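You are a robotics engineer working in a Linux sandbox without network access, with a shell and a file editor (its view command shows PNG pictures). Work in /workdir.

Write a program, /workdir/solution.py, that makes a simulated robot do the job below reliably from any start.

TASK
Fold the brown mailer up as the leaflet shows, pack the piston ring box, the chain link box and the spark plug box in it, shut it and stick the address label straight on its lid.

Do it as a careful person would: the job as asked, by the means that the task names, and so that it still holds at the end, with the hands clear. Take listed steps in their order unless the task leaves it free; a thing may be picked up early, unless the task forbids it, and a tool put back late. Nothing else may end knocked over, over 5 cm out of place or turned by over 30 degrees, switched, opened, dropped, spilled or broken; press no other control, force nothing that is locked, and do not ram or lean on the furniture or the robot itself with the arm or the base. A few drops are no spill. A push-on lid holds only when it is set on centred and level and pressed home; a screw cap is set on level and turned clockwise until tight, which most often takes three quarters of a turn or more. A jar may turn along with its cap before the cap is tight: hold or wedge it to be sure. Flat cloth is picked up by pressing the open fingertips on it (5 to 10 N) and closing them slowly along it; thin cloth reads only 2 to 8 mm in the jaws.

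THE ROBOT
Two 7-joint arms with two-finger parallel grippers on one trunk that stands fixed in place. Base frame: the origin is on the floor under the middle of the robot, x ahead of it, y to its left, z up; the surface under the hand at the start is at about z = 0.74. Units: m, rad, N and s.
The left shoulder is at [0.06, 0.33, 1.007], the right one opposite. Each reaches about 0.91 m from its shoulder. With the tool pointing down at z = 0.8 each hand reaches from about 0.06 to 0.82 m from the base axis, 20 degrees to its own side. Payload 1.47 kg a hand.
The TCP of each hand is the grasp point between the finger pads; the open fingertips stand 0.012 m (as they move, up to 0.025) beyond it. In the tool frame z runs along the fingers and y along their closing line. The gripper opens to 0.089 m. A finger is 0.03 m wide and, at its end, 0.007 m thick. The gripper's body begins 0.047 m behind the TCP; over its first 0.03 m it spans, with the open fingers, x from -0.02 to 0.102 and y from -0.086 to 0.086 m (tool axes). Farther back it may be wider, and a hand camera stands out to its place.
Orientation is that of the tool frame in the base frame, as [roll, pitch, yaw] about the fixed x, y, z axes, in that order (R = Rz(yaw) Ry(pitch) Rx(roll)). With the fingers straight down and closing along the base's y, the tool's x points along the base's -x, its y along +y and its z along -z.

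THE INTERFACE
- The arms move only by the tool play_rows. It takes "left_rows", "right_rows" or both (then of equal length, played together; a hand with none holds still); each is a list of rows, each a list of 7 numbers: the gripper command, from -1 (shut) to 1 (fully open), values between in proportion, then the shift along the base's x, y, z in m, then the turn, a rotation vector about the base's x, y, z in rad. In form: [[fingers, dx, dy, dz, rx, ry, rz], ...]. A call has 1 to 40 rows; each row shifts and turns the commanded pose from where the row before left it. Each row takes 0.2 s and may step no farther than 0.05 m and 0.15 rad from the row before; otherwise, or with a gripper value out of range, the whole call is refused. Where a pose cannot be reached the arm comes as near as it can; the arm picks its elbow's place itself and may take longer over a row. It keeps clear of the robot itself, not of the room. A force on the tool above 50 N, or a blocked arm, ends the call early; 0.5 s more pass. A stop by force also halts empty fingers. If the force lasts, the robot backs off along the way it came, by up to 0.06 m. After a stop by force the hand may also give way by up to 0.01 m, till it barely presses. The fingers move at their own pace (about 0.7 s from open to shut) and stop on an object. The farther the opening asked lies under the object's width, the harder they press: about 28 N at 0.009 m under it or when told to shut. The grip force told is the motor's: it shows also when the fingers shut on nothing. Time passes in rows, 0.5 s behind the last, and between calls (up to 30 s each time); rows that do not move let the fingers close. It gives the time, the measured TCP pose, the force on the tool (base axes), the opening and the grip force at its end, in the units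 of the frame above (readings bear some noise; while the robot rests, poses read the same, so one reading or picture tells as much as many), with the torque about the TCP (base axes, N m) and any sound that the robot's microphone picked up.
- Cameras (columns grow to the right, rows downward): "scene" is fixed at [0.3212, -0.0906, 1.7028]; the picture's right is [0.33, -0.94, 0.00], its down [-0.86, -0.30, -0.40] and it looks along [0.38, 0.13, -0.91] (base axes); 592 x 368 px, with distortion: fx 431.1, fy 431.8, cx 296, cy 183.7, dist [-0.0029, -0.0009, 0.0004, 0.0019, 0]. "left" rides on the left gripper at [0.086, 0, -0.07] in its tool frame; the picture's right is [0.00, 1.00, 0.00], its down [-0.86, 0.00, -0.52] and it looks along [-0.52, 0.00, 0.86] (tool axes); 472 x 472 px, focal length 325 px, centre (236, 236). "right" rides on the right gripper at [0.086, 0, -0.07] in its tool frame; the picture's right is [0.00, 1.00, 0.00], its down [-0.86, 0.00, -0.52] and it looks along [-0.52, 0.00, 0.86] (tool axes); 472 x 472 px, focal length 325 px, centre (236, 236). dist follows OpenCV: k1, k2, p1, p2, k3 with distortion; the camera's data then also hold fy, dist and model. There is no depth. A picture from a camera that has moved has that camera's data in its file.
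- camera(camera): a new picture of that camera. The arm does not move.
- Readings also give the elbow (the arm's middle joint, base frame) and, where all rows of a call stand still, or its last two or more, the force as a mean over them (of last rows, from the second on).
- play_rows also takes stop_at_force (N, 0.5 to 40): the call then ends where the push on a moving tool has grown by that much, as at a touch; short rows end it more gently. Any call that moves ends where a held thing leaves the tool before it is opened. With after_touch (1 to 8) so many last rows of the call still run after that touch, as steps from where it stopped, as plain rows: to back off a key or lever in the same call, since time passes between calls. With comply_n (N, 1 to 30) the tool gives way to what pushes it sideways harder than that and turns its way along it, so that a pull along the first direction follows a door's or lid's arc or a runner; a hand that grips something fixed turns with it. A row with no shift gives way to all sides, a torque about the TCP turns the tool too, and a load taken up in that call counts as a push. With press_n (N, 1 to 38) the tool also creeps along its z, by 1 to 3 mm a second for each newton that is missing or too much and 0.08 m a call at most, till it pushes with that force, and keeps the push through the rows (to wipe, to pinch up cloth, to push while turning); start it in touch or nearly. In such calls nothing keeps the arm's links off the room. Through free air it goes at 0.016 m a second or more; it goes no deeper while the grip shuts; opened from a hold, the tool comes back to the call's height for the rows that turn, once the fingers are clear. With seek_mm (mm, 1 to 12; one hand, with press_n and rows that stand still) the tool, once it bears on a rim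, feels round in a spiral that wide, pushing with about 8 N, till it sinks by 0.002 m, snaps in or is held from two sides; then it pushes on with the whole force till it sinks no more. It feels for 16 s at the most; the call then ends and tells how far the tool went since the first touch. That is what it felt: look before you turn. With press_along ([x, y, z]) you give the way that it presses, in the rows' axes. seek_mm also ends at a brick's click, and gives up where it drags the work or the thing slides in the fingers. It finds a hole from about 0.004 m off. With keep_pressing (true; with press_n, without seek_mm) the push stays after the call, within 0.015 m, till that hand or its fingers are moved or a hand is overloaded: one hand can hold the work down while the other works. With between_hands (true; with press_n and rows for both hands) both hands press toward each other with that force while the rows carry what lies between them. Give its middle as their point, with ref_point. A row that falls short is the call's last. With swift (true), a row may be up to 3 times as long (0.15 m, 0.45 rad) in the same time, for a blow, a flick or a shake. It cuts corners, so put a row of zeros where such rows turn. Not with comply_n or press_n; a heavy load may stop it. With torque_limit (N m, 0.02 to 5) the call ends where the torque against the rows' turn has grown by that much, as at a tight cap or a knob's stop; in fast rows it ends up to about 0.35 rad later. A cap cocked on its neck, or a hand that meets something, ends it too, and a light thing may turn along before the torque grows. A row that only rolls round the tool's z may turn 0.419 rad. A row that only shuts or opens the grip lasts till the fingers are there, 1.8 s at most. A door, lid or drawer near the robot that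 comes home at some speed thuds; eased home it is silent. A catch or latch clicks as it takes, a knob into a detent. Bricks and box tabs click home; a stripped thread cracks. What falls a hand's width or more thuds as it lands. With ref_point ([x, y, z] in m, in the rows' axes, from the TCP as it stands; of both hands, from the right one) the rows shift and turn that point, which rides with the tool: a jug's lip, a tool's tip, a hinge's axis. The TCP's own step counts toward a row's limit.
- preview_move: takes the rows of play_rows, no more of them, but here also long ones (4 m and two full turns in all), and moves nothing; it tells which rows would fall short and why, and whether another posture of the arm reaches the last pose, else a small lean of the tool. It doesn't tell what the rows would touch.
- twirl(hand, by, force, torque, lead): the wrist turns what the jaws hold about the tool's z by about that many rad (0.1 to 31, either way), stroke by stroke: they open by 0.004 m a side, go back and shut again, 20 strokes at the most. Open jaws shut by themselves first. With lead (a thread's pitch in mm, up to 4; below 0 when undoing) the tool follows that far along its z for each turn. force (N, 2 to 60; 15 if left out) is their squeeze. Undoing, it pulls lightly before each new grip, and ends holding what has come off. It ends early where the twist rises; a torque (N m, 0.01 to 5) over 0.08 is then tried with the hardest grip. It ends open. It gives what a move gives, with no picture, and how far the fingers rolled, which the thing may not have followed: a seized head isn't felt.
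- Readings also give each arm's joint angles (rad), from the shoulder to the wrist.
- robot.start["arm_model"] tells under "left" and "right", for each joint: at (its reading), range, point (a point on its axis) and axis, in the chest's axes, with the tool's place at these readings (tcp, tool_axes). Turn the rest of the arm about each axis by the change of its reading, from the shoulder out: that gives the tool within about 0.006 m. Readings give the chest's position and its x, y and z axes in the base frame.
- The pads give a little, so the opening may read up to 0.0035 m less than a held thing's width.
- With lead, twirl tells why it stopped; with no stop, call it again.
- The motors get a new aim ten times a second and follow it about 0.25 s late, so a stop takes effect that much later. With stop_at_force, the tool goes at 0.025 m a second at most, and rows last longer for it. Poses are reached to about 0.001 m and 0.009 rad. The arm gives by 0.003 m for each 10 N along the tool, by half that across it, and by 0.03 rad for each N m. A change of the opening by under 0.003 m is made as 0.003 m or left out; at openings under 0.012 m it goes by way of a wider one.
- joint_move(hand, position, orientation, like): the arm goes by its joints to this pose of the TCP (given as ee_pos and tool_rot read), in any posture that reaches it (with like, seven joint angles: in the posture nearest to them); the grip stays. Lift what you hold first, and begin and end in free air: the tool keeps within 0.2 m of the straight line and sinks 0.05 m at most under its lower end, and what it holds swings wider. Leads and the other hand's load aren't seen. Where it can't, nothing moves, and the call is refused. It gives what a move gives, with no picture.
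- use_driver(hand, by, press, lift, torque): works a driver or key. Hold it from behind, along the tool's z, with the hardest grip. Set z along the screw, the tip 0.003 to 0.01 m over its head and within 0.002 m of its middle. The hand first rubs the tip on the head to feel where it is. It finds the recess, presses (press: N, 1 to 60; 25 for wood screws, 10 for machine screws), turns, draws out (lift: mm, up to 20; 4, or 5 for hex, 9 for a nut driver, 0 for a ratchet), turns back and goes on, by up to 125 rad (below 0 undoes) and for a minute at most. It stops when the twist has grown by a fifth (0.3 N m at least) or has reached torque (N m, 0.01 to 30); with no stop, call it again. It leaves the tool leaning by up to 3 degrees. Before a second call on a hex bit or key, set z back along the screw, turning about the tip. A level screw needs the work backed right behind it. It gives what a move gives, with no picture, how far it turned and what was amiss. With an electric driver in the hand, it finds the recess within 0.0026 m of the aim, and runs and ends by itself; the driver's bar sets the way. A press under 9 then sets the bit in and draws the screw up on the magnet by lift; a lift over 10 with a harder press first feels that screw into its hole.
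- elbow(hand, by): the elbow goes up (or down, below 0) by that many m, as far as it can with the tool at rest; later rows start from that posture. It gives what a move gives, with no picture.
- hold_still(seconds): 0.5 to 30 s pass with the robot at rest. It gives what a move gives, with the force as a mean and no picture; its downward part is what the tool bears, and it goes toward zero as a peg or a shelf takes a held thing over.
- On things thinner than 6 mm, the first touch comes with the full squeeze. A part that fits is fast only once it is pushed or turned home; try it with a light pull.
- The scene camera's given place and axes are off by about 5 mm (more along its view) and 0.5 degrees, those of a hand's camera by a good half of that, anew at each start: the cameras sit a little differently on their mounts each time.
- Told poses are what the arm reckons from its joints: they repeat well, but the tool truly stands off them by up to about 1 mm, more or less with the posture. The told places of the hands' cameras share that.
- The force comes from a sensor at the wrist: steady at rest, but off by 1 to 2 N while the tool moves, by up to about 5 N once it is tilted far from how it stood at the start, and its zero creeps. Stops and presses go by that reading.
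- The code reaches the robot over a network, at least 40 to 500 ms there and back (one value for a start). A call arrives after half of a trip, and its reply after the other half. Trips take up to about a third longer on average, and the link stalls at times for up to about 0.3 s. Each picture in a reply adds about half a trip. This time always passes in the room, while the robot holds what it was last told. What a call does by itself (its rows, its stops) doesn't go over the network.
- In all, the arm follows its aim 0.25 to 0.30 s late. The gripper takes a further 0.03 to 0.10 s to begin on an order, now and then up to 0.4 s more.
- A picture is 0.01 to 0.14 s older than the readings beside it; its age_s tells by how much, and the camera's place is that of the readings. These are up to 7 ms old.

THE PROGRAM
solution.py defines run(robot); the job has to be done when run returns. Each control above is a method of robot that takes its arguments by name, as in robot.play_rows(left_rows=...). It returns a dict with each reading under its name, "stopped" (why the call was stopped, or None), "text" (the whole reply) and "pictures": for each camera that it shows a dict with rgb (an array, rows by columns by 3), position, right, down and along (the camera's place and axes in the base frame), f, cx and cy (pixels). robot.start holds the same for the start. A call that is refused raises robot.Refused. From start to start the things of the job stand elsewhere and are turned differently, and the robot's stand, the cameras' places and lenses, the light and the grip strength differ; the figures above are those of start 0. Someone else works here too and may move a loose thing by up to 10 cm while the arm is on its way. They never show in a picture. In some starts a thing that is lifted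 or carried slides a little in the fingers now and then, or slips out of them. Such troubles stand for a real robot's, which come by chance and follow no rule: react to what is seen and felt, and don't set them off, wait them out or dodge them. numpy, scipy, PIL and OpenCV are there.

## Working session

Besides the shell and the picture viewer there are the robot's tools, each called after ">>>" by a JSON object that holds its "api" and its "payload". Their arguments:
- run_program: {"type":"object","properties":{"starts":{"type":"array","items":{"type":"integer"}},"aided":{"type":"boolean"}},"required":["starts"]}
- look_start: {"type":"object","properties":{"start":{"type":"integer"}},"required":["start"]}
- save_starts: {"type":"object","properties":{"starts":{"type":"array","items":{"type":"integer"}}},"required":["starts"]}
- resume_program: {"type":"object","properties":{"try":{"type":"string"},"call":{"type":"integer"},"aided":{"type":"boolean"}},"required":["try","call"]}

Start 0 reads:
t: 0.0
left_ee_pos: [0.5049, 0.406, 0.9893]
left_tool_rot: [-3.142, 0.002, -3.142]
left_ft_force: [0.0, 0.0, 0.0]
left_torque: [0.0, 0.0, 0.0]
left_finger_gap: 0.0888
left_finger_force: 0.1
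left_joint angles: [-0.417, -0.079, 0.241, 2.061, 0.021, 1.155, 2.957]
left_elbow: [0.0912, 0.3301, 1.303]
right_ee_pos: [0.4447, -0.1302, 1.0556]
right_tool_rot: [3.141, 0.0, 3.14]
right_ft_force: [0.0, 0.0, 0.0]
right_torque: [0.0, 0.0, 0.0]
right_finger_gap: 0.0888
right_finger_force: 0.0
right_joint angles: [0.974, -0.176, -0.452, 1.955, -0.079, 1.344, -2.595]
right_elbow: [0.0761, -0.3469, 1.3039]
chest position: [-0.0, 0.0001, 1.0071]
chest axes: [[1.0, 0.0, 0.0], [0.0, 1.0, 0.0], [0.0, 0.0, 1.0]]
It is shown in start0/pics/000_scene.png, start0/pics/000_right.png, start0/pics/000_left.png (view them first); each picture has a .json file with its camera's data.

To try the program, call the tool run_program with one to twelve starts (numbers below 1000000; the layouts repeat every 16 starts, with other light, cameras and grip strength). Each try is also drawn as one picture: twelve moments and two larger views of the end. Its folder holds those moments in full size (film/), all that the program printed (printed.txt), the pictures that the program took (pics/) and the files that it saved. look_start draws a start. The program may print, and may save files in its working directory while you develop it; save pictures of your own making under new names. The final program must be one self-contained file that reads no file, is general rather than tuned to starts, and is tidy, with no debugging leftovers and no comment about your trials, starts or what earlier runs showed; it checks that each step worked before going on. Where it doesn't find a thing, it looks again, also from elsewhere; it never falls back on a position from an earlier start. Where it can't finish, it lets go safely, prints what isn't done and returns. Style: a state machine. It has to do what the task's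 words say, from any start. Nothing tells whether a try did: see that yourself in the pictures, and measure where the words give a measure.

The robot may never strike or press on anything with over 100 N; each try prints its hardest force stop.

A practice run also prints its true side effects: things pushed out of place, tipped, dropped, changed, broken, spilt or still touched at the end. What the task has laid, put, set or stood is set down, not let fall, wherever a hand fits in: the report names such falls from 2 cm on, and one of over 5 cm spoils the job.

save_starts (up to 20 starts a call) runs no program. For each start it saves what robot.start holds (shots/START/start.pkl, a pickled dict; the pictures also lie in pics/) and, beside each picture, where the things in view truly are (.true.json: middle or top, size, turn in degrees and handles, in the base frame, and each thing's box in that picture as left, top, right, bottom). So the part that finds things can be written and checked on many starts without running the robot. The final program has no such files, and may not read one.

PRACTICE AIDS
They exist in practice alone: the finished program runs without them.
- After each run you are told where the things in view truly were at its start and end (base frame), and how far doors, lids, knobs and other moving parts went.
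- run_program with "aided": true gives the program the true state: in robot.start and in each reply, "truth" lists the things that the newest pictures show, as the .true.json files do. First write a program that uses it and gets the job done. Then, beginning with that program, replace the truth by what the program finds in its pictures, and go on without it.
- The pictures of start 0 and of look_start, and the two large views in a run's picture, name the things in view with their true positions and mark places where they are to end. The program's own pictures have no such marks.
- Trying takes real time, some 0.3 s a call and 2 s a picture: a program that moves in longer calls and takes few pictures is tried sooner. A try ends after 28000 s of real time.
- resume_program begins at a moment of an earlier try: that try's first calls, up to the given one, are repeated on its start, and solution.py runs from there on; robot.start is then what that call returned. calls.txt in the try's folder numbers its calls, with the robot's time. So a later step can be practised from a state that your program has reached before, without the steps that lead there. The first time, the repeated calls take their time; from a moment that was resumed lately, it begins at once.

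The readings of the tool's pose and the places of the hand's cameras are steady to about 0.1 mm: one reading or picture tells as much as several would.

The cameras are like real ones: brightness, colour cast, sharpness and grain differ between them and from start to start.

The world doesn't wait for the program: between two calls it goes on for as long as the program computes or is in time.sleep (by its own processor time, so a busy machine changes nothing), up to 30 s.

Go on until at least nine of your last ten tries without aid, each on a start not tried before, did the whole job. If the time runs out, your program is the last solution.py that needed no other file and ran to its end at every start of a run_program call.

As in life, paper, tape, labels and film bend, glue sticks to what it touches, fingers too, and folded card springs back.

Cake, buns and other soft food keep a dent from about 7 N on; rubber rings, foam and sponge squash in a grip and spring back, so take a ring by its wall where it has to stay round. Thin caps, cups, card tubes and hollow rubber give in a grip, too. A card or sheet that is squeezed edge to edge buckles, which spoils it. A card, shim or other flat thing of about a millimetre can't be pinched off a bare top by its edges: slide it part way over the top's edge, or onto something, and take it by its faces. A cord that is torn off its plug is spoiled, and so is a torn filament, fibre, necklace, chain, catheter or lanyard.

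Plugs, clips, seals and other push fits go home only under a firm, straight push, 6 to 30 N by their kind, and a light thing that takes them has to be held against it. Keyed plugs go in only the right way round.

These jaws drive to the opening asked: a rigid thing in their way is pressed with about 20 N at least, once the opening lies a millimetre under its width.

```bash
cd /workdir; ls -laR . | head -60; cat start0/pics/*.json; nproc; free -g; python3 -V
```

```text
.:
total 16
drwxr-xr-x  4 agent agent 4096 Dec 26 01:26 .
drwxr-xr-x 22 root  root  4096 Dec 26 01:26 ..
drwxr-xr-x  2 agent agent 4096 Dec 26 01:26 pics
drwxr-xr-x  3 agent agent 4096 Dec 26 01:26 start0

./pics:
total 8
drwxr-xr-x 2 agent agent 4096 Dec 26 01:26 .
drwxr-xr-x 4 agent agent 4096 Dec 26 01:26 ..

./start0:
total 12
drwxr-xr-x 3 agent agent 4096 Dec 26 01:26 .
drwxr-xr-x 4 agent agent 4096 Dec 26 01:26 ..
drwxr-xr-x 2 agent agent 4096 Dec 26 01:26 pics

./start0/pics:
total 1016
drwxr-xr-x 2 agent agent   4096 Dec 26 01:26 .
drwxr-xr-x 3 agent agent   4096 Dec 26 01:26 ..
-rw-r--r-- 1 agent agent    191 Jan  1  1970 000_left.json
-rw-r--r-- 1 agent agent 340187 Jan  1  1970 000_left.png
-rw-r--r-- 1 agent agent    195 Jan  1  1970 000_right.json
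-rw-r--r-- 1 agent agent 350342 Jan  1  1970 000_right.png
-rw-r--r-- 1 agent agent    278 Jan  1  1970 000_scene.json
-rw-r--r-- 1 agent agent 319816 Jan  1  1970 000_scene.png
{"position": [0.418, 0.4057, 1.0597], "right": [-0.0, 1.0, 0.0023], "down": [0.8557, -0.0011, 0.5174], "along": [0.5174, 0.002, -0.8557], "f": 324.7, "cx": 236.0, "cy": 236.0, "age_s": 0.109}{"position": [0.3585, -0.1309, 1.1257], "right": [0.0012, 1.0, 0.002], "down": [0.8561, -0.0021, 0.5167], "along": [0.5167, 0.0011, -0.8561], "f": 324.7, "cx": 236.0, "cy": 236.0, "age_s": 0.099}{"position": [0.3212, -0.0906, 1.7028], "right": [0.3332, -0.9429, 0.0], "down": [-0.8625, -0.3048, -0.4039], "along": [0.3809, 0.1346, -0.9148], "f": 431.1, "cx": 296.0, "cy": 183.7, "fy": 431.8, "dist": [-0.0029, -0.0009, 0.0004, 0.0019, 0], "model": "radial", "age_s": 0.104}2
               total        used        free      shared  buff/cache   available
Mem:               3           0           3           0           0           3
Swap:              0           0           0
Python 3.13.15
```

View /workdir/start0/pics/000_scene.png

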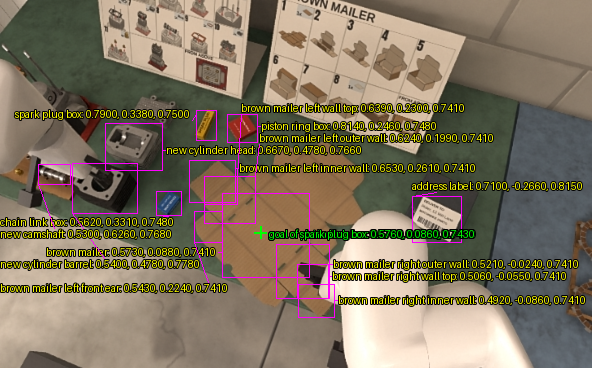

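View /workdir/start0/pics/000_right.png

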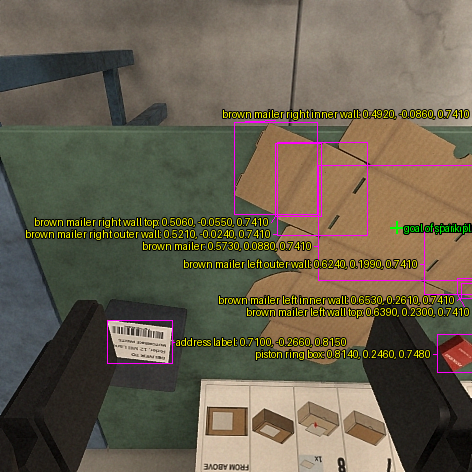

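View /workdir/start0/pics/000_left.png

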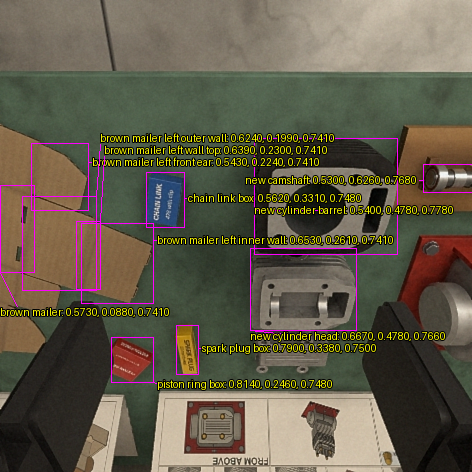

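>>> {"api": "save_starts", "payload": {"starts": [0,1,2,3,4,5,6,7,8,9,10,11,12,13,14,15]}}

```text
shots/0: start.pkl, pics/000_scene.true.json, pics/000_right.true.json, pics/000_left.true.json
shots/1: start.pkl, pics/000_scene.true.json, pics/000_right.true.json, pics/000_left.true.json
shots/2: start.pkl, pics/000_scene.true.json, pics/000_right.true.json, pics/000_left.true.json
shots/3: start.pkl, pics/000_scene.true.json, pics/000_right.true.json, pics/000_left.true.json
shots/4: start.pkl, pics/000_scene.true.json, pics/000_right.true.json, pics/000_left.true.json
shots/5: start.pkl, pics/000_scene.true.json, pics/000_right.true.json, pics/000_left.true.json
shots/6: start.pkl, pics/000_scene.true.json, pics/000_right.true.json, pics/000_left.true.json
shots/7: start.pkl, pics/000_scene.true.json, pics/000_right.true.json, pics/000_left.true.json
shots/8: start.pkl, pics/000_scene.true.json, pics/000_right.true.json, pics/000_left.true.json
shots/9: start.pkl, pics/000_scene.true.json, pics/000_right.true.json, pics/000_left.true.json
shots/10: start.pkl, pics/000_scene.true.json, pics/000_right.true.json, pics/000_left.true.json
shots/11: start.pkl, pics/000_scene.true.json, pics/000_right.true.json, pics/000_left.true.json
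shots/12: start.pkl, pics/000_scene.true.json, pics/000_right.true.json, pics/000_left.true.json
shots/13: start.pkl, pics/000_scene.true.json, pics/000_right.true.json, pics/000_left.true.json
shots/14: start.pkl, pics/000_scene.true.json, pics/000_right.true.json, pics/000_left.true.json
shots/15: start.pkl, pics/000_scene.true.json, pics/000_right.true.json, pics/000_left.true.json
```

```bash
cd /workdir; ls -R shots/0; python3 -c "
import json
for c in ['scene','right','left']:
    d=json.load(open(f'shots/0/pics/000_{c}.true.json'))
    print(c)
    if isinstance(d,dict):
        for k,v in d.items(): print(k,v)
    else:
        for v in d: print(v)
"; python3 -c "
import pickle
d=pickle.load(open('shots/0/start.pkl','rb'))
for k,v in d.items():
    if k!='pictures': print(k,v)
print({k:list(v.keys()) for k,v in d['pictures'].items()})
"; pip list 2>/dev/null
```

```text
shots/0:
pics
start.pkl

shots/0/pics:
000_left.json
000_left.png
000_left.true.json
000_right.json
000_right.png
000_right.true.json
000_scene.json
000_scene.png
000_scene.true.json
scene
time_s 0.0
things [{'name': 'brown mailer', 'centre': [0.573, 0.088, 0.741], 'size': [0.181, 0.108, 0.003], 'yaw': -115.0, 'tilt': 0, 'foot_top_z': [0.74, 0.743], 'box': [222, 193, 309, 277]}, {'name': 'piston ring box', 'centre': [0.814, 0.246, 0.748], 'size': [0.056, 0.056, 0.016], 'yaw': -128.0, 'tilt': 0, 'foot_top_z': [0.74, 0.756], 'box': [227, 114, 257, 142]}, {'name': 'brown mailer inside', 'top': [0.576, 0.086, 0.743], 'size': [0.137, 0.081], 'yaw': -115.0}, {'name': 'chain link box', 'centre': [0.562, 0.331, 0.748], 'size': [0.05, 0.032, 0.016], 'yaw': 168.0, 'tilt': 0, 'foot_top_z': [0.74, 0.756], 'box': [156, 191, 181, 215]}, {'name': 'spark plug box', 'centre': [0.79, 0.338, 0.75], 'size': [0.078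, 0.02, 0.02], 'yaw': 3.0, 'tilt': 0, 'foot_top_z': [0.74, 0.76], 'box': [196, 110, 216, 140]}, {'name': 'address label', 'centre': [0.71, -0.266, 0.815], 'size': [0.09, 0.07, 0.0], 'yaw': -100.0, 'tilt': 0, 'foot_top_z': [0.815, 0.816], 'box': [412, 196, 461, 242]}, {'name': 'new cylinder barrel', 'centre': [0.54, 0.478, 0.778], 'size': [0.11, 0.092, 0.076], 'yaw': -90.0, 'tilt': 0, 'foot_top_z': [0.74, 0.816], 'box': [72, 163, 137, 213]}, {'name': 'new cylinder head', 'centre': [0.667, 0.478, 0.766], 'size': [0.11, 0.092, 0.052], 'yaw': -90.0, 'tilt': 0, 'foot_top_z': [0.74, 0.792], 'box': [105, 123, 162, 170]}, {'name': 'brown mailer left front ear', 'centre': [0.543, 0.224, 0.741], 'handles': [[0.554, 0.239, 0.741]], 'moves': 'turns', 'axis': [0.91, -0.42, 0.0], 'pivot': [0.531, 0.203, 0.741], 'now': -0.0, 'shut_open': [90.0, 0.0], 'box': [194, 211, 222, 242]}, {'name': 'new camshaft', 'centre': [0.53, 0.626, 0.768], 'size': [0.08, 0.032, 0.032], 'yaw': -90.0, 'tilt': 0, 'foot_top_z': [0.752, 0.784], 'box': [38, 164, 70, 184]}, {'name': 'brown mailer right inner wall', 'centre': [0.492, -0.086, 0.741], 'handles': [[0.482, -0.107, 0.741]], 'moves': 'turns', 'axis': [-0.91, 0.42, 0.0], 'pivot': [0.505, -0.058, 0.741], 'now': 0.0, 'shut_open': [90.0, 0.0], 'box': [298, 284, 334, 317]}, {'name': 'brown mailer left inner wall', 'centre': [0.653, 0.261, 0.741], 'handles': [[0.663, 0.283, 0.741]], 'moves': 'turns', 'axis': [0.91, -0.42, 0.0], 'pivot': [0.64, 0.233, 0.741], 'now': 0.0, 'shut_open': [90.0, 0.0], 'box': [189, 160, 235, 202]}, {'name': 'brown mailer right wall top', 'centre': [0.506, -0.055, 0.741], 'moves': 'turns', 'axis': [-0.91, 0.42, 0.0], 'pivot': [0.508, -0.052, 0.741], 'now': 0.0, 'shut_open': [90.0, 0.0], 'box': [297, 264, 328, 298]}, {'name': 'brown mailer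 left wall top', 'centre': [0.639, 0.23, 0.741], 'moves': 'turns', 'axis': [0.91, -0.42, 0.0], 'pivot': [0.637, 0.227, 0.741], 'now': 0.0, 'shut_open': [90.0, 0.0], 'box': [204, 176, 237, 204]}, {'name': 'brown mailer right outer wall', 'centre': [0.521, -0.024, 0.741], 'moves': 'turns', 'axis': [-0.91, 0.42, 0.0], 'pivot': [0.534, 0.005, 0.741], 'now': -0.0, 'shut_open': [90.0, 0.0], 'box': [276, 244, 329, 298]}, {'name': 'brown mailer left outer wall', 'centre': [0.624, 0.199, 0.741], 'moves': 'turns', 'axis': [0.91, -0.42, 0.0], 'pivot': [0.611, 0.17, 0.741], 'now': -0.0, 'shut_open': [90.0, 0.0], 'box': [204, 176, 255, 223]}]
right
time_s 0.0
things [{'name': 'brown mailer', 'centre': [0.573, 0.088, 0.741], 'size': [0.181, 0.108, 0.003], 'yaw': -115.0, 'tilt': 0, 'foot_top_z': [0.74, 0.743], 'box': [318, 165, 472, 280]}, {'name': 'piston ring box', 'centre': [0.814, 0.246, 0.748], 'size': [0.056, 0.056, 0.016], 'yaw': -128.0, 'tilt': 0, 'foot_top_z': [0.74, 0.756], 'box': [437, 334, 472, 372]}, {'name': 'brown mailer inside', 'top': [0.576, 0.086, 0.743], 'size': [0.137, 0.081], 'yaw': -115.0}, {'name': 'chain link box', 'centre': [0.562, 0.331, 0.748], 'size': [0.05, 0.032, 0.016], 'yaw': 168.0, 'tilt': 0, 'foot_top_z': [0.74, 0.756]}, {'name': 'spark plug box', 'centre': [0.79, 0.338, 0.75], 'size': [0.078, 0.02, 0.02], 'yaw': 3.0, 'tilt': 0, 'foot_top_z': [0.74, 0.76]}, {'name': 'address label', 'centre': [0.71, -0.266, 0.815], 'size': [0.09, 0.07, 0.0], 'yaw': -100.0, 'tilt': 0, 'foot_top_z': [0.815, 0.816], 'box': [107, 320, 172, 363]}, {'name': 'new cylinder barrel', 'centre': [0.54, 0.478, 0.778], 'size': [0.11, 0.092, 0.076], 'yaw': -90.0, 'tilt': 0, 'foot_top_z': [0.74, 0.816]}, {'name': 'new cylinder head', 'centre': [0.667, 0.478, 0.766], 'size': [0.11, 0.092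, 0.052], 'yaw': -90.0, 'tilt': 0, 'foot_top_z': [0.74, 0.792]}, {'name': 'brown mailer left front ear', 'centre': [0.543, 0.224, 0.741], 'handles': [[0.554, 0.239, 0.741]], 'moves': 'turns', 'axis': [0.91, -0.42, 0.0], 'pivot': [0.531, 0.203, 0.741], 'now': -0.0, 'shut_open': [90.0, 0.0]}, {'name': 'new camshaft', 'centre': [0.53, 0.626, 0.768], 'size': [0.08, 0.032, 0.032], 'yaw': -90.0, 'tilt': 0, 'foot_top_z': [0.752, 0.784]}, {'name': 'brown mailer right inner wall', 'centre': [0.492, -0.086, 0.741], 'handles': [[0.482, -0.107, 0.741]], 'moves': 'turns', 'axis': [-0.91, 0.42, 0.0], 'pivot': [0.505, -0.058, 0.741], 'now': 0.0, 'shut_open': [90.0, 0.0], 'box': [234, 122, 317, 214]}, {'name': 'brown mailer left inner wall', 'centre': [0.653, 0.261, 0.741], 'handles': [[0.663, 0.283, 0.741]], 'moves': 'turns', 'axis': [0.91, -0.42, 0.0], 'pivot': [0.64, 0.233, 0.741], 'now': 0.0, 'shut_open': [90.0, 0.0], 'box': [461, 283, 472, 298]}, {'name': 'brown mailer right wall top', 'centre': [0.506, -0.055, 0.741], 'moves': 'turns', 'axis': [-0.91, 0.42, 0.0], 'pivot': [0.508, -0.052, 0.741], 'now': 0.0, 'shut_open': [90.0, 0.0], 'box': [275, 143, 321, 216]}, {'name': 'brown mailer left wall top', 'centre': [0.639, 0.23, 0.741], 'moves': 'turns', 'axis': [0.91, -0.42, 0.0], 'pivot': [0.637, 0.227, 0.741], 'now': 0.0, 'shut_open': [90.0, 0.0], 'box': [457, 278, 472, 294]}, {'name': 'brown mailer right outer wall', 'centre': [0.521, -0.024, 0.741], 'moves': 'turns', 'axis': [-0.91, 0.42, 0.0], 'pivot': [0.534, 0.005, 0.741], 'now': -0.0, 'shut_open': [90.0, 0.0], 'box': [277, 142, 367, 235]}, {'name': 'brown mailer left outer wall', 'centre': [0.624, 0.199, 0.741], 'moves': 'turns', 'axis': [0.91, -0.42, 0.0], 'pivot': [0.611, 0.17, 0.741], 'now': -0.0, 'shut_open': [90.0, 0.0],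 'box': [424, 230, 472, 294]}]
left
time_s 0.0
things [{'name': 'brown mailer', 'centre': [0.573, 0.088, 0.741], 'size': [0.181, 0.108, 0.003], 'yaw': -115.0, 'tilt': 0, 'foot_top_z': [0.74, 0.743], 'box': [0, 185, 34, 272]}, {'name': 'piston ring box', 'centre': [0.814, 0.246, 0.748], 'size': [0.056, 0.056, 0.016], 'yaw': -128.0, 'tilt': 0, 'foot_top_z': [0.74, 0.756], 'box': [111, 337, 153, 382]}, {'name': 'brown mailer inside', 'top': [0.576, 0.086, 0.743], 'size': [0.137, 0.081], 'yaw': -115.0}, {'name': 'chain link box', 'centre': [0.562, 0.331, 0.748], 'size': [0.05, 0.032, 0.016], 'yaw': 168.0, 'tilt': 0, 'foot_top_z': [0.74, 0.756], 'box': [146, 172, 184, 227]}, {'name': 'spark plug box', 'centre': [0.79, 0.338, 0.75], 'size': [0.078, 0.02, 0.02], 'yaw': 3.0, 'tilt': 0, 'foot_top_z': [0.74, 0.76], 'box': [176, 325, 198, 374]}, {'name': 'address label', 'centre': [0.71, -0.266, 0.815], 'size': [0.09, 0.07, 0.0], 'yaw': -100.0, 'tilt': 0, 'foot_top_z': [0.815, 0.816]}, {'name': 'new cylinder barrel', 'centre': [0.54, 0.478, 0.778], 'size': [0.11, 0.092, 0.076], 'yaw': -90.0, 'tilt': 0, 'foot_top_z': [0.74, 0.816], 'box': [254, 138, 397, 254]}, {'name': 'new cylinder head', 'centre': [0.667, 0.478, 0.766], 'size': [0.11, 0.092, 0.052], 'yaw': -90.0, 'tilt': 0, 'foot_top_z': [0.74, 0.792], 'box': [250, 248, 356, 330]}, {'name': 'brown mailer left front ear', 'centre': [0.543, 0.224, 0.741], 'handles': [[0.554, 0.239, 0.741]], 'moves': 'turns', 'axis': [0.91, -0.42, 0.0], 'pivot': [0.531, 0.203, 0.741], 'now': -0.0, 'shut_open': [90.0, 0.0], 'box': [31, 143, 88, 210]}, {'name': 'new camshaft', 'centre': [0.53, 0.626, 0.768], 'size': [0.08, 0.032, 0.032], 'yaw': -90.0, 'tilt': 0, 'foot_top_z': [0.752, 0.784], 'box': [423, 164, 472, 192]}, {'name': 'brown mailer right inner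 wall', 'centre': [0.492, -0.086, 0.741], 'handles': [[0.482, -0.107, 0.741]], 'moves': 'turns', 'axis': [-0.91, 0.42, 0.0], 'pivot': [0.505, -0.058, 0.741], 'now': 0.0, 'shut_open': [90.0, 0.0]}, {'name': 'brown mailer left inner wall', 'centre': [0.653, 0.261, 0.741], 'handles': [[0.663, 0.283, 0.741]], 'moves': 'turns', 'axis': [0.91, -0.42, 0.0], 'pivot': [0.64, 0.233, 0.741], 'now': 0.0, 'shut_open': [90.0, 0.0], 'box': [81, 223, 153, 303]}, {'name': 'brown mailer right wall top', 'centre': [0.506, -0.055, 0.741], 'moves': 'turns', 'axis': [-0.91, 0.42, 0.0], 'pivot': [0.508, -0.052, 0.741], 'now': 0.0, 'shut_open': [90.0, 0.0]}, {'name': 'brown mailer left wall top', 'centre': [0.639, 0.23, 0.741], 'moves': 'turns', 'axis': [0.91, -0.42, 0.0], 'pivot': [0.637, 0.227, 0.741], 'now': 0.0, 'shut_open': [90.0, 0.0], 'box': [76, 221, 100, 289]}, {'name': 'brown mailer right outer wall', 'centre': [0.521, -0.024, 0.741], 'moves': 'turns', 'axis': [-0.91, 0.42, 0.0], 'pivot': [0.534, 0.005, 0.741], 'now': -0.0, 'shut_open': [90.0, 0.0]}, {'name': 'brown mailer left outer wall', 'centre': [0.624, 0.199, 0.741], 'moves': 'turns', 'axis': [0.91, -0.42, 0.0], 'pivot': [0.611, 0.17, 0.741], 'now': -0.0, 'shut_open': [90.0, 0.0], 'box': [22, 196, 96, 290]}]
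stopped None
text t: 0.0
left_ee_pos: [0.5049, 0.406, 0.9893]
left_tool_rot: [-3.142, 0.002, -3.142]
left_ft_force: [0.0, 0.0, 0.0]
left_torque: [0.0, 0.0, 0.0]
left_finger_gap: 0.0888
left_finger_force: 0.1
left_joint angles: [-0.417, -0.079, 0.241, 2.061, 0.021, 1.155, 2.957]
left_elbow: [0.0912, 0.3301, 1.303]
right_ee_pos: [0.4447, -0.1302, 1.0556]
right_tool_rot: [3.141, 0.0, 3.14]
right_ft_force: [0.0, 0.0, 0.0]
right_torque: [0.0, 0.0, 0.0]
right_finger_gap: 0.0888
right_finger_force: 0.0
right_joint angles: [0.974, -0.176, -0.452, 1.955, -0.079, 1.344, -2.595]
right_elbow: [0.0761, -0.3469, 1.3039]
chest position: [-0.0, 0.0001, 1.0071]
chest axes: [[1.0, 0.0, 0.0], [0.0, 1.0, 0.0], [0.0, 0.0, 1.0]]
t 0.0
left_ee_pos [0.5049, 0.406, 0.9893]
left_tool_rot [-3.142, 0.002, -3.142]
left_ft_force [0.0, 0.0, 0.0]
left_torque [0.0, 0.0, 0.0]
left_finger_gap 0.0888
left_finger_force 0.1
left_joint angles [-0.417, -0.079, 0.241, 2.061, 0.021, 1.155, 2.957]
left_elbow [0.0912, 0.3301, 1.303]
right_ee_pos [0.4447, -0.1302, 1.0556]
right_tool_rot [3.141, 0.0, 3.14]
right_ft_force [0.0, 0.0, 0.0]
right_torque [0.0, 0.0, 0.0]
right_finger_gap 0.0888
right_finger_force 0.0
right_joint angles [0.974, -0.176, -0.452, 1.955, -0.079, 1.344, -2.595]
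right_elbow [0.0761, -0.3469, 1.3039]
chest position [-0.0, 0.0001, 1.0071]
chest axes [[1.0, 0.0, 0.0], [0.0, 1.0, 0.0], [0.0, 0.0, 1.0]]
arm_model {'left': {'at': [-0.41783, -0.07784, 0.24138, 2.06088, 0.02059, 1.15506, 2.95589], 'range': [[-3.05433, 3.05433], [-2.02458, 2.05949], [-3.05433, 3.05433], [-0.05236, 3.15905], [-3.05433, 3.05433], [-1.65806, 3.10669], [-3.05433, 3.05433]], 'point': [[0.06, 0.33, 0.0], [0.06, 0.33, 0.0], [0.0392, 0.3208, 0.2921], [0.0907, 0.3299, 0.2961], [0.4298, 0.3919, 0.2291], [0.4298, 0.3919, 0.2291], [0.5047, 0.4059, 0.1322]], 'axis': [[0.0, 0.0, -1.0], [-0.4057, 0.914, 0.0], [0.071, 0.0315, -0.997], [-0.1761, 0.9842, 0.0186], [-0.8997, -0.1686, 0.4027], [-0.1843, 0.9829, -0.0003], [-0.0013, 0.0, 1.0]], 'slides': [False, False, False, False, False, False, False], 'tcp': [0.5049, 0.4059, -0.0176], 'tool_axes': [[-1.0, 0.0004, -0.0013], [0.0004, 1.0, 0.0], [0.0013, 0.0, -1.0]]}, 'right': {'at': [0.97442, -0.17541, -0.45274, 1.95564, -0.07854, 1.3446, -2.59443], 'range': [[-3.05433, 3.05433], [-2.02458, 2.05949], [-3.05433, 3.05433], [-0.05236, 3.15905], [-3.05433, 3.05433], [-1.65806, 3.10669], [-3.05433, 3.05433]], 'point': [[0.06, -0.33, 0.0], [0.06, -0.33, 0.0], [0.0313, -0.3723, 0.2885], [0.0764, -0.3468, 0.2967], [0.3797, -0.1698, 0.2953], [0.3797, -0.1698, 0.2953], [0.4447, -0.1304, 0.1983]], 'axis': [[0.0, 0.0, 1.0], [-0.8273, 0.5617, 0.0], [-0.0981, -0.1444, 0.9846], [-0.5021, 0.8614, 0.0763], [0.8332, 0.5055, -0.2241], [-0.5187, 0.8549, -0.0002], [0.0002, -0.0001, -1.0]], 'slides': [False, False, False, False, False, False, False], 'tcp': [0.4447, -0.1304, 0.0485], 'tool_axes': [[-1.0, 0.0018, -0.0002], [0.0018, 1.0, -0.0001], [0.0002, -0.0001, -1.0]]}}
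{'scene': ['position', 'right', 'down', 'along', 'f', 'cx', 'cy', 'fy', 'dist', 'model', 'age_s', 'rgb'], 'right': ['position', 'right', 'down', 'along', 'f', 'cx', 'cy', 'age_s', 'rgb'], 'left': ['position', 'right', 'down', 'along', 'f', 'cx', 'cy', 'age_s', 'rgb']}
```

```bash
cd /workdir; mkdir -p tmp; python3 -c "
import cv2, numpy as np
for c in ['scene']:
    ims=[cv2.imread(f'shots/{i}/pics/000_{c}.png') for i in range(16)]
    for k in range(2):
        sub=ims[k*8:k*8+8]
        m=np.vstack([np.hstack(sub[j*2:j*2+2]) for j in range(4)])
        cv2.imwrite(f'tmp/m_{c}{k}.png',m)
im=cv2.imread('shots/0/pics/000_scene.png')
cv2.imwrite('tmp/leaf.png',cv2.resize(im[0:170,250:480],None,fx=5,fy=5,interpolation=cv2.INTER_CUBIC))
"; python3 -c "
import json
for i in range(16):
    d=json.load(open(f'shots/{i}/pics/000_scene.true.json'))
    print(i)
    for t in d['things']:
        if 'moves' in t: continue
        print('   ',t['name'],t.get('centre',t.get('top')),t['size'],t['yaw'])
"
```

```text
0
    brown mailer [0.573, 0.088, 0.741] [0.181, 0.108, 0.003] -115.0
    piston ring box [0.814, 0.246, 0.748] [0.056, 0.056, 0.016] -128.0
    brown mailer inside [0.576, 0.086, 0.743] [0.137, 0.081] -115.0
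    chain link box [0.562, 0.331, 0.748] [0.05, 0.032, 0.016] 168.0
    spark plug box [0.79, 0.338, 0.75] [0.078, 0.02, 0.02] 3.0
    address label [0.71, -0.266, 0.815] [0.09, 0.07, 0.0] -100.0
    new cylinder barrel [0.54, 0.478, 0.778] [0.11, 0.092, 0.076] -90.0
    new cylinder head [0.667, 0.478, 0.766] [0.11, 0.092, 0.052] -90.0
    new camshaft [0.53, 0.626, 0.768] [0.08, 0.032, 0.032] -90.0
1
    brown mailer [0.454, -0.142, 0.741] [0.181, 0.108, 0.003] -81.0
    piston ring box [0.708, 0.054, 0.748] [0.056, 0.056, 0.016] 110.0
    brown mailer inside [0.458, -0.141, 0.743] [0.137, 0.081] -81.0
    chain link box [0.571, 0.142, 0.748] [0.05, 0.032, 0.016] -66.0
    spark plug box [0.624, 0.244, 0.75] [0.078, 0.02, 0.02] -107.0
    address label [0.594, -0.346, 0.815] [0.09, 0.07, 0.0] -84.0
2
    brown mailer [0.335, -0.14, 0.741] [0.181, 0.108, 0.003] -88.0
    piston ring box [0.631, -0.004, 0.748] [0.056, 0.056, 0.016] 128.0
    brown mailer inside [0.339, -0.14, 0.743] [0.137, 0.081] -88.0
    chain link box [0.602, 0.131, 0.748] [0.05, 0.032, 0.016] 57.0
    spark plug box [0.347, 0.248, 0.75] [0.078, 0.02, 0.02] 26.0
    address label [0.588, -0.335, 0.815] [0.09, 0.07, 0.0] -90.0
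    new cylinder barrel [0.34, 0.378, 0.778] [0.11, 0.092, 0.076] -90.0
3
    brown mailer [0.561, -0.011, 0.741] [0.181, 0.108, 0.003] 15.0
    piston ring box [0.674, 0.319, 0.748] [0.056, 0.056, 0.016] 99.0
    brown mailer inside [0.56, -0.007, 0.743] [0.137, 0.081] 15.0
    chain link box [0.487, 0.364, 0.748] [0.05, 0.032, 0.016] 101.0
    spark plug box [0.594, 0.394, 0.75] [0.078, 0.02, 0.02] 179.0
    address label [0.636, -0.201, 0.815] [0.09, 0.07, 0.0] -124.0
    new cylinder barrel [0.44, 0.528, 0.778] [0.11, 0.092, 0.076] -90.0
    label feeder [0.676, -0.228, 0.777] [0.12, 0.118, 0.075] -124.0
4
    brown mailer [0.493, 0.032, 0.741] [0.181, 0.108, 0.003] -105.0
    piston ring box [0.447, 0.277, 0.748] [0.056, 0.056, 0.016] 59.0
    brown mailer inside [0.496, 0.031, 0.743] [0.137, 0.081] -105.0
    chain link box [0.565, 0.304, 0.748] [0.05, 0.032, 0.016] -15.0
    spark plug box [0.659, 0.267, 0.75] [0.078, 0.02, 0.02] -49.0
    address label [0.555, -0.32, 0.815] [0.09, 0.07, 0.0] -98.0
5
    brown mailer [0.454, -0.033, 0.741] [0.181, 0.108, 0.003] -110.0
    piston ring box [0.74, 0.177, 0.748] [0.056, 0.056, 0.016] -54.0
    brown mailer inside [0.458, -0.034, 0.743] [0.137, 0.081] -110.0
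    chain link box [0.598, 0.235, 0.748] [0.05, 0.032, 0.016] -109.0
    spark plug box [0.447, 0.219, 0.75] [0.078, 0.02, 0.02] -153.0
    address label [0.577, -0.332, 0.815] [0.09, 0.07, 0.0] -113.0
6
    brown mailer [0.583, -0.064, 0.741] [0.181, 0.108, 0.003] -56.0
    piston ring box [0.78, 0.231, 0.748] [0.056, 0.056, 0.016] 53.0
    brown mailer inside [0.586, -0.062, 0.743] [0.137, 0.081] -56.0
    chain link box [0.65, 0.247, 0.748] [0.05, 0.032, 0.016] 176.0
    spark plug box [0.55, 0.238, 0.75] [0.078, 0.02, 0.02] -31.0
    address label [0.746, -0.373, 0.815] [0.09, 0.07, 0.0] -63.0
7
    brown mailer [0.565, 0.049, 0.741] [0.181, 0.108, 0.003] -79.0
    piston ring box [0.747, 0.393, 0.748] [0.056, 0.056, 0.016] 114.0
    brown mailer inside [0.569, 0.05, 0.743] [0.137, 0.081] -79.0
    chain link box [0.714, 0.302, 0.748] [0.05, 0.032, 0.016] -113.0
    spark plug box [0.537, 0.347, 0.75] [0.078, 0.02, 0.02] -12.0
    address label [0.692, -0.225, 0.815] [0.09, 0.07, 0.0] -80.0
    new cylinder barrel [0.49, 0.578, 0.778] [0.11, 0.092, 0.076] -90.0
    new cylinder head [0.617, 0.578, 0.766] [0.11, 0.092, 0.052] -90.0
8
    brown mailer [0.614, 0.048, 0.741] [0.181, 0.108, 0.003] -125.0
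    piston ring box [0.547, 0.376, 0.748] [0.056, 0.056, 0.016] 129.0
    brown mailer inside [0.617, 0.045, 0.743] [0.137, 0.081] -125.0
    chain link box [0.691, 0.371, 0.748] [0.05, 0.032, 0.016] 46.0
    spark plug box [0.498, 0.229, 0.75] [0.078, 0.02, 0.02] -19.0
    address label [0.713, -0.229, 0.815] [0.09, 0.07, 0.0] -103.0
    new cylinder barrel [0.49, 0.528, 0.778] [0.11, 0.092, 0.076] -90.0
    label feeder [0.759, -0.24, 0.777] [0.12, 0.118, 0.075] -103.0
9
    brown mailer [0.48, 0.109, 0.741] [0.181, 0.108, 0.003] -78.0
    piston ring box [0.492, 0.396, 0.748] [0.056, 0.056, 0.016] 124.0
    brown mailer inside [0.484, 0.11, 0.743] [0.137, 0.081] -78.0
    chain link box [0.598, 0.329, 0.748] [0.05, 0.032, 0.016] -26.0
    spark plug box [0.368, 0.269, 0.75] [0.078, 0.02, 0.02] 104.0
    address label [0.66, -0.214, 0.815] [0.09, 0.07, 0.0] -121.0
    new cylinder barrel [0.44, 0.528, 0.778] [0.11, 0.092, 0.076] -90.0
    new cylinder head [0.567, 0.528, 0.766] [0.11, 0.092, 0.052] -90.0
10
    brown mailer [0.562, -0.09, 0.741] [0.181, 0.108, 0.003] -113.0
    piston ring box [0.608, 0.224, 0.748] [0.056, 0.056, 0.016] -38.0
    brown mailer inside [0.566, -0.092, 0.743] [0.137, 0.081] -113.0
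    chain link box [0.701, 0.303, 0.748] [0.05, 0.032, 0.016] -83.0
    spark plug box [0.772, 0.105, 0.75] [0.078, 0.02, 0.02] -34.0
    address label [0.534, -0.377, 0.815] [0.09, 0.07, 0.0] -95.0
    label feeder [0.582, -0.381, 0.777] [0.12, 0.118, 0.075] -95.0
    new cylinder barrel [0.49, 0.428, 0.778] [0.11, 0.092, 0.076] -90.0
11
    brown mailer [0.572, -0.012, 0.741] [0.181, 0.108, 0.003] -108.0
    piston ring box [0.441, 0.128, 0.748] [0.056, 0.056, 0.016] 5.0
    brown mailer inside [0.576, -0.014, 0.743] [0.137, 0.081] -108.0
    chain link box [0.497, 0.273, 0.748] [0.05, 0.032, 0.016] 74.0
    spark plug box [0.736, 0.283, 0.75] [0.078, 0.02, 0.02] 40.0
    address label [0.642, -0.333, 0.815] [0.09, 0.07, 0.0] -122.0
    new cylinder barrel [0.49, 0.428, 0.778] [0.11, 0.092, 0.076] -90.0
    label feeder [0.683, -0.359, 0.777] [0.12, 0.118, 0.075] -122.0
12
    brown mailer [0.585, 0.001, 0.741] [0.181, 0.108, 0.003] -29.0
    piston ring box [0.643, 0.332, 0.748] [0.056, 0.056, 0.016] -124.0
    brown mailer inside [0.587, 0.005, 0.743] [0.137, 0.081] -29.0
    chain link box [0.774, 0.306, 0.748] [0.05, 0.032, 0.016] 135.0
    spark plug box [0.475, 0.273, 0.75] [0.078, 0.02, 0.02] -101.0
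    address label [0.699, -0.335, 0.815] [0.09, 0.07, 0.0] -56.0
    new cylinder barrel [0.49, 0.478, 0.778] [0.11, 0.092, 0.076] -90.0
    new cylinder head [0.617, 0.478, 0.766] [0.11, 0.092, 0.052] -90.0
13
    brown mailer [0.459, -0.053, 0.741] [0.181, 0.108, 0.003] -94.0
    piston ring box [0.447, 0.264, 0.748] [0.056, 0.056, 0.016] -10.0
    brown mailer inside [0.463, -0.053, 0.743] [0.137, 0.081] -94.0
    chain link box [0.726, 0.177, 0.748] [0.05, 0.032, 0.016] 61.0
    spark plug box [0.581, 0.235, 0.75] [0.078, 0.02, 0.02] -64.0
    address label [0.638, -0.281, 0.815] [0.09, 0.07, 0.0] -114.0
    new cylinder barrel [0.44, 0.428, 0.778] [0.11, 0.092, 0.076] -90.0
14
    brown mailer [0.528, 0.063, 0.741] [0.181, 0.108, 0.003] -91.0
    piston ring box [0.742, 0.257, 0.748] [0.056, 0.056, 0.016] -129.0
    brown mailer inside [0.532, 0.062, 0.743] [0.137, 0.081] -91.0
    chain link box [0.659, 0.275, 0.748] [0.05, 0.032, 0.016] -154.0
    spark plug box [0.634, 0.371, 0.75] [0.078, 0.02, 0.02] 124.0
    address label [0.582, -0.234, 0.815] [0.09, 0.07, 0.0] -118.0
    new camshaft [0.43, 0.676, 0.768] [0.08, 0.032, 0.032] -90.0
    label feeder [0.625, -0.257, 0.777] [0.12, 0.118, 0.075] -118.0
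    new cylinder barrel [0.44, 0.528, 0.778] [0.11, 0.092, 0.076] -90.0
    dowel block [0.43, 0.757, 0.749] [0.29, 0.084, 0.019] -90.0
15
    brown mailer [0.562, 0.033, 0.741] [0.181, 0.108, 0.003] -107.0
    piston ring box [0.671, 0.363, 0.748] [0.056, 0.056, 0.016] 52.0
    brown mailer inside [0.565, 0.032, 0.743] [0.137, 0.081] -107.0
    chain link box [0.773, 0.255, 0.748] [0.05, 0.032, 0.016] -103.0
    spark plug box [0.773, 0.358, 0.75] [0.078, 0.02, 0.02] 93.0
    address label [0.692, -0.324, 0.815] [0.09, 0.07, 0.0] -97.0
```

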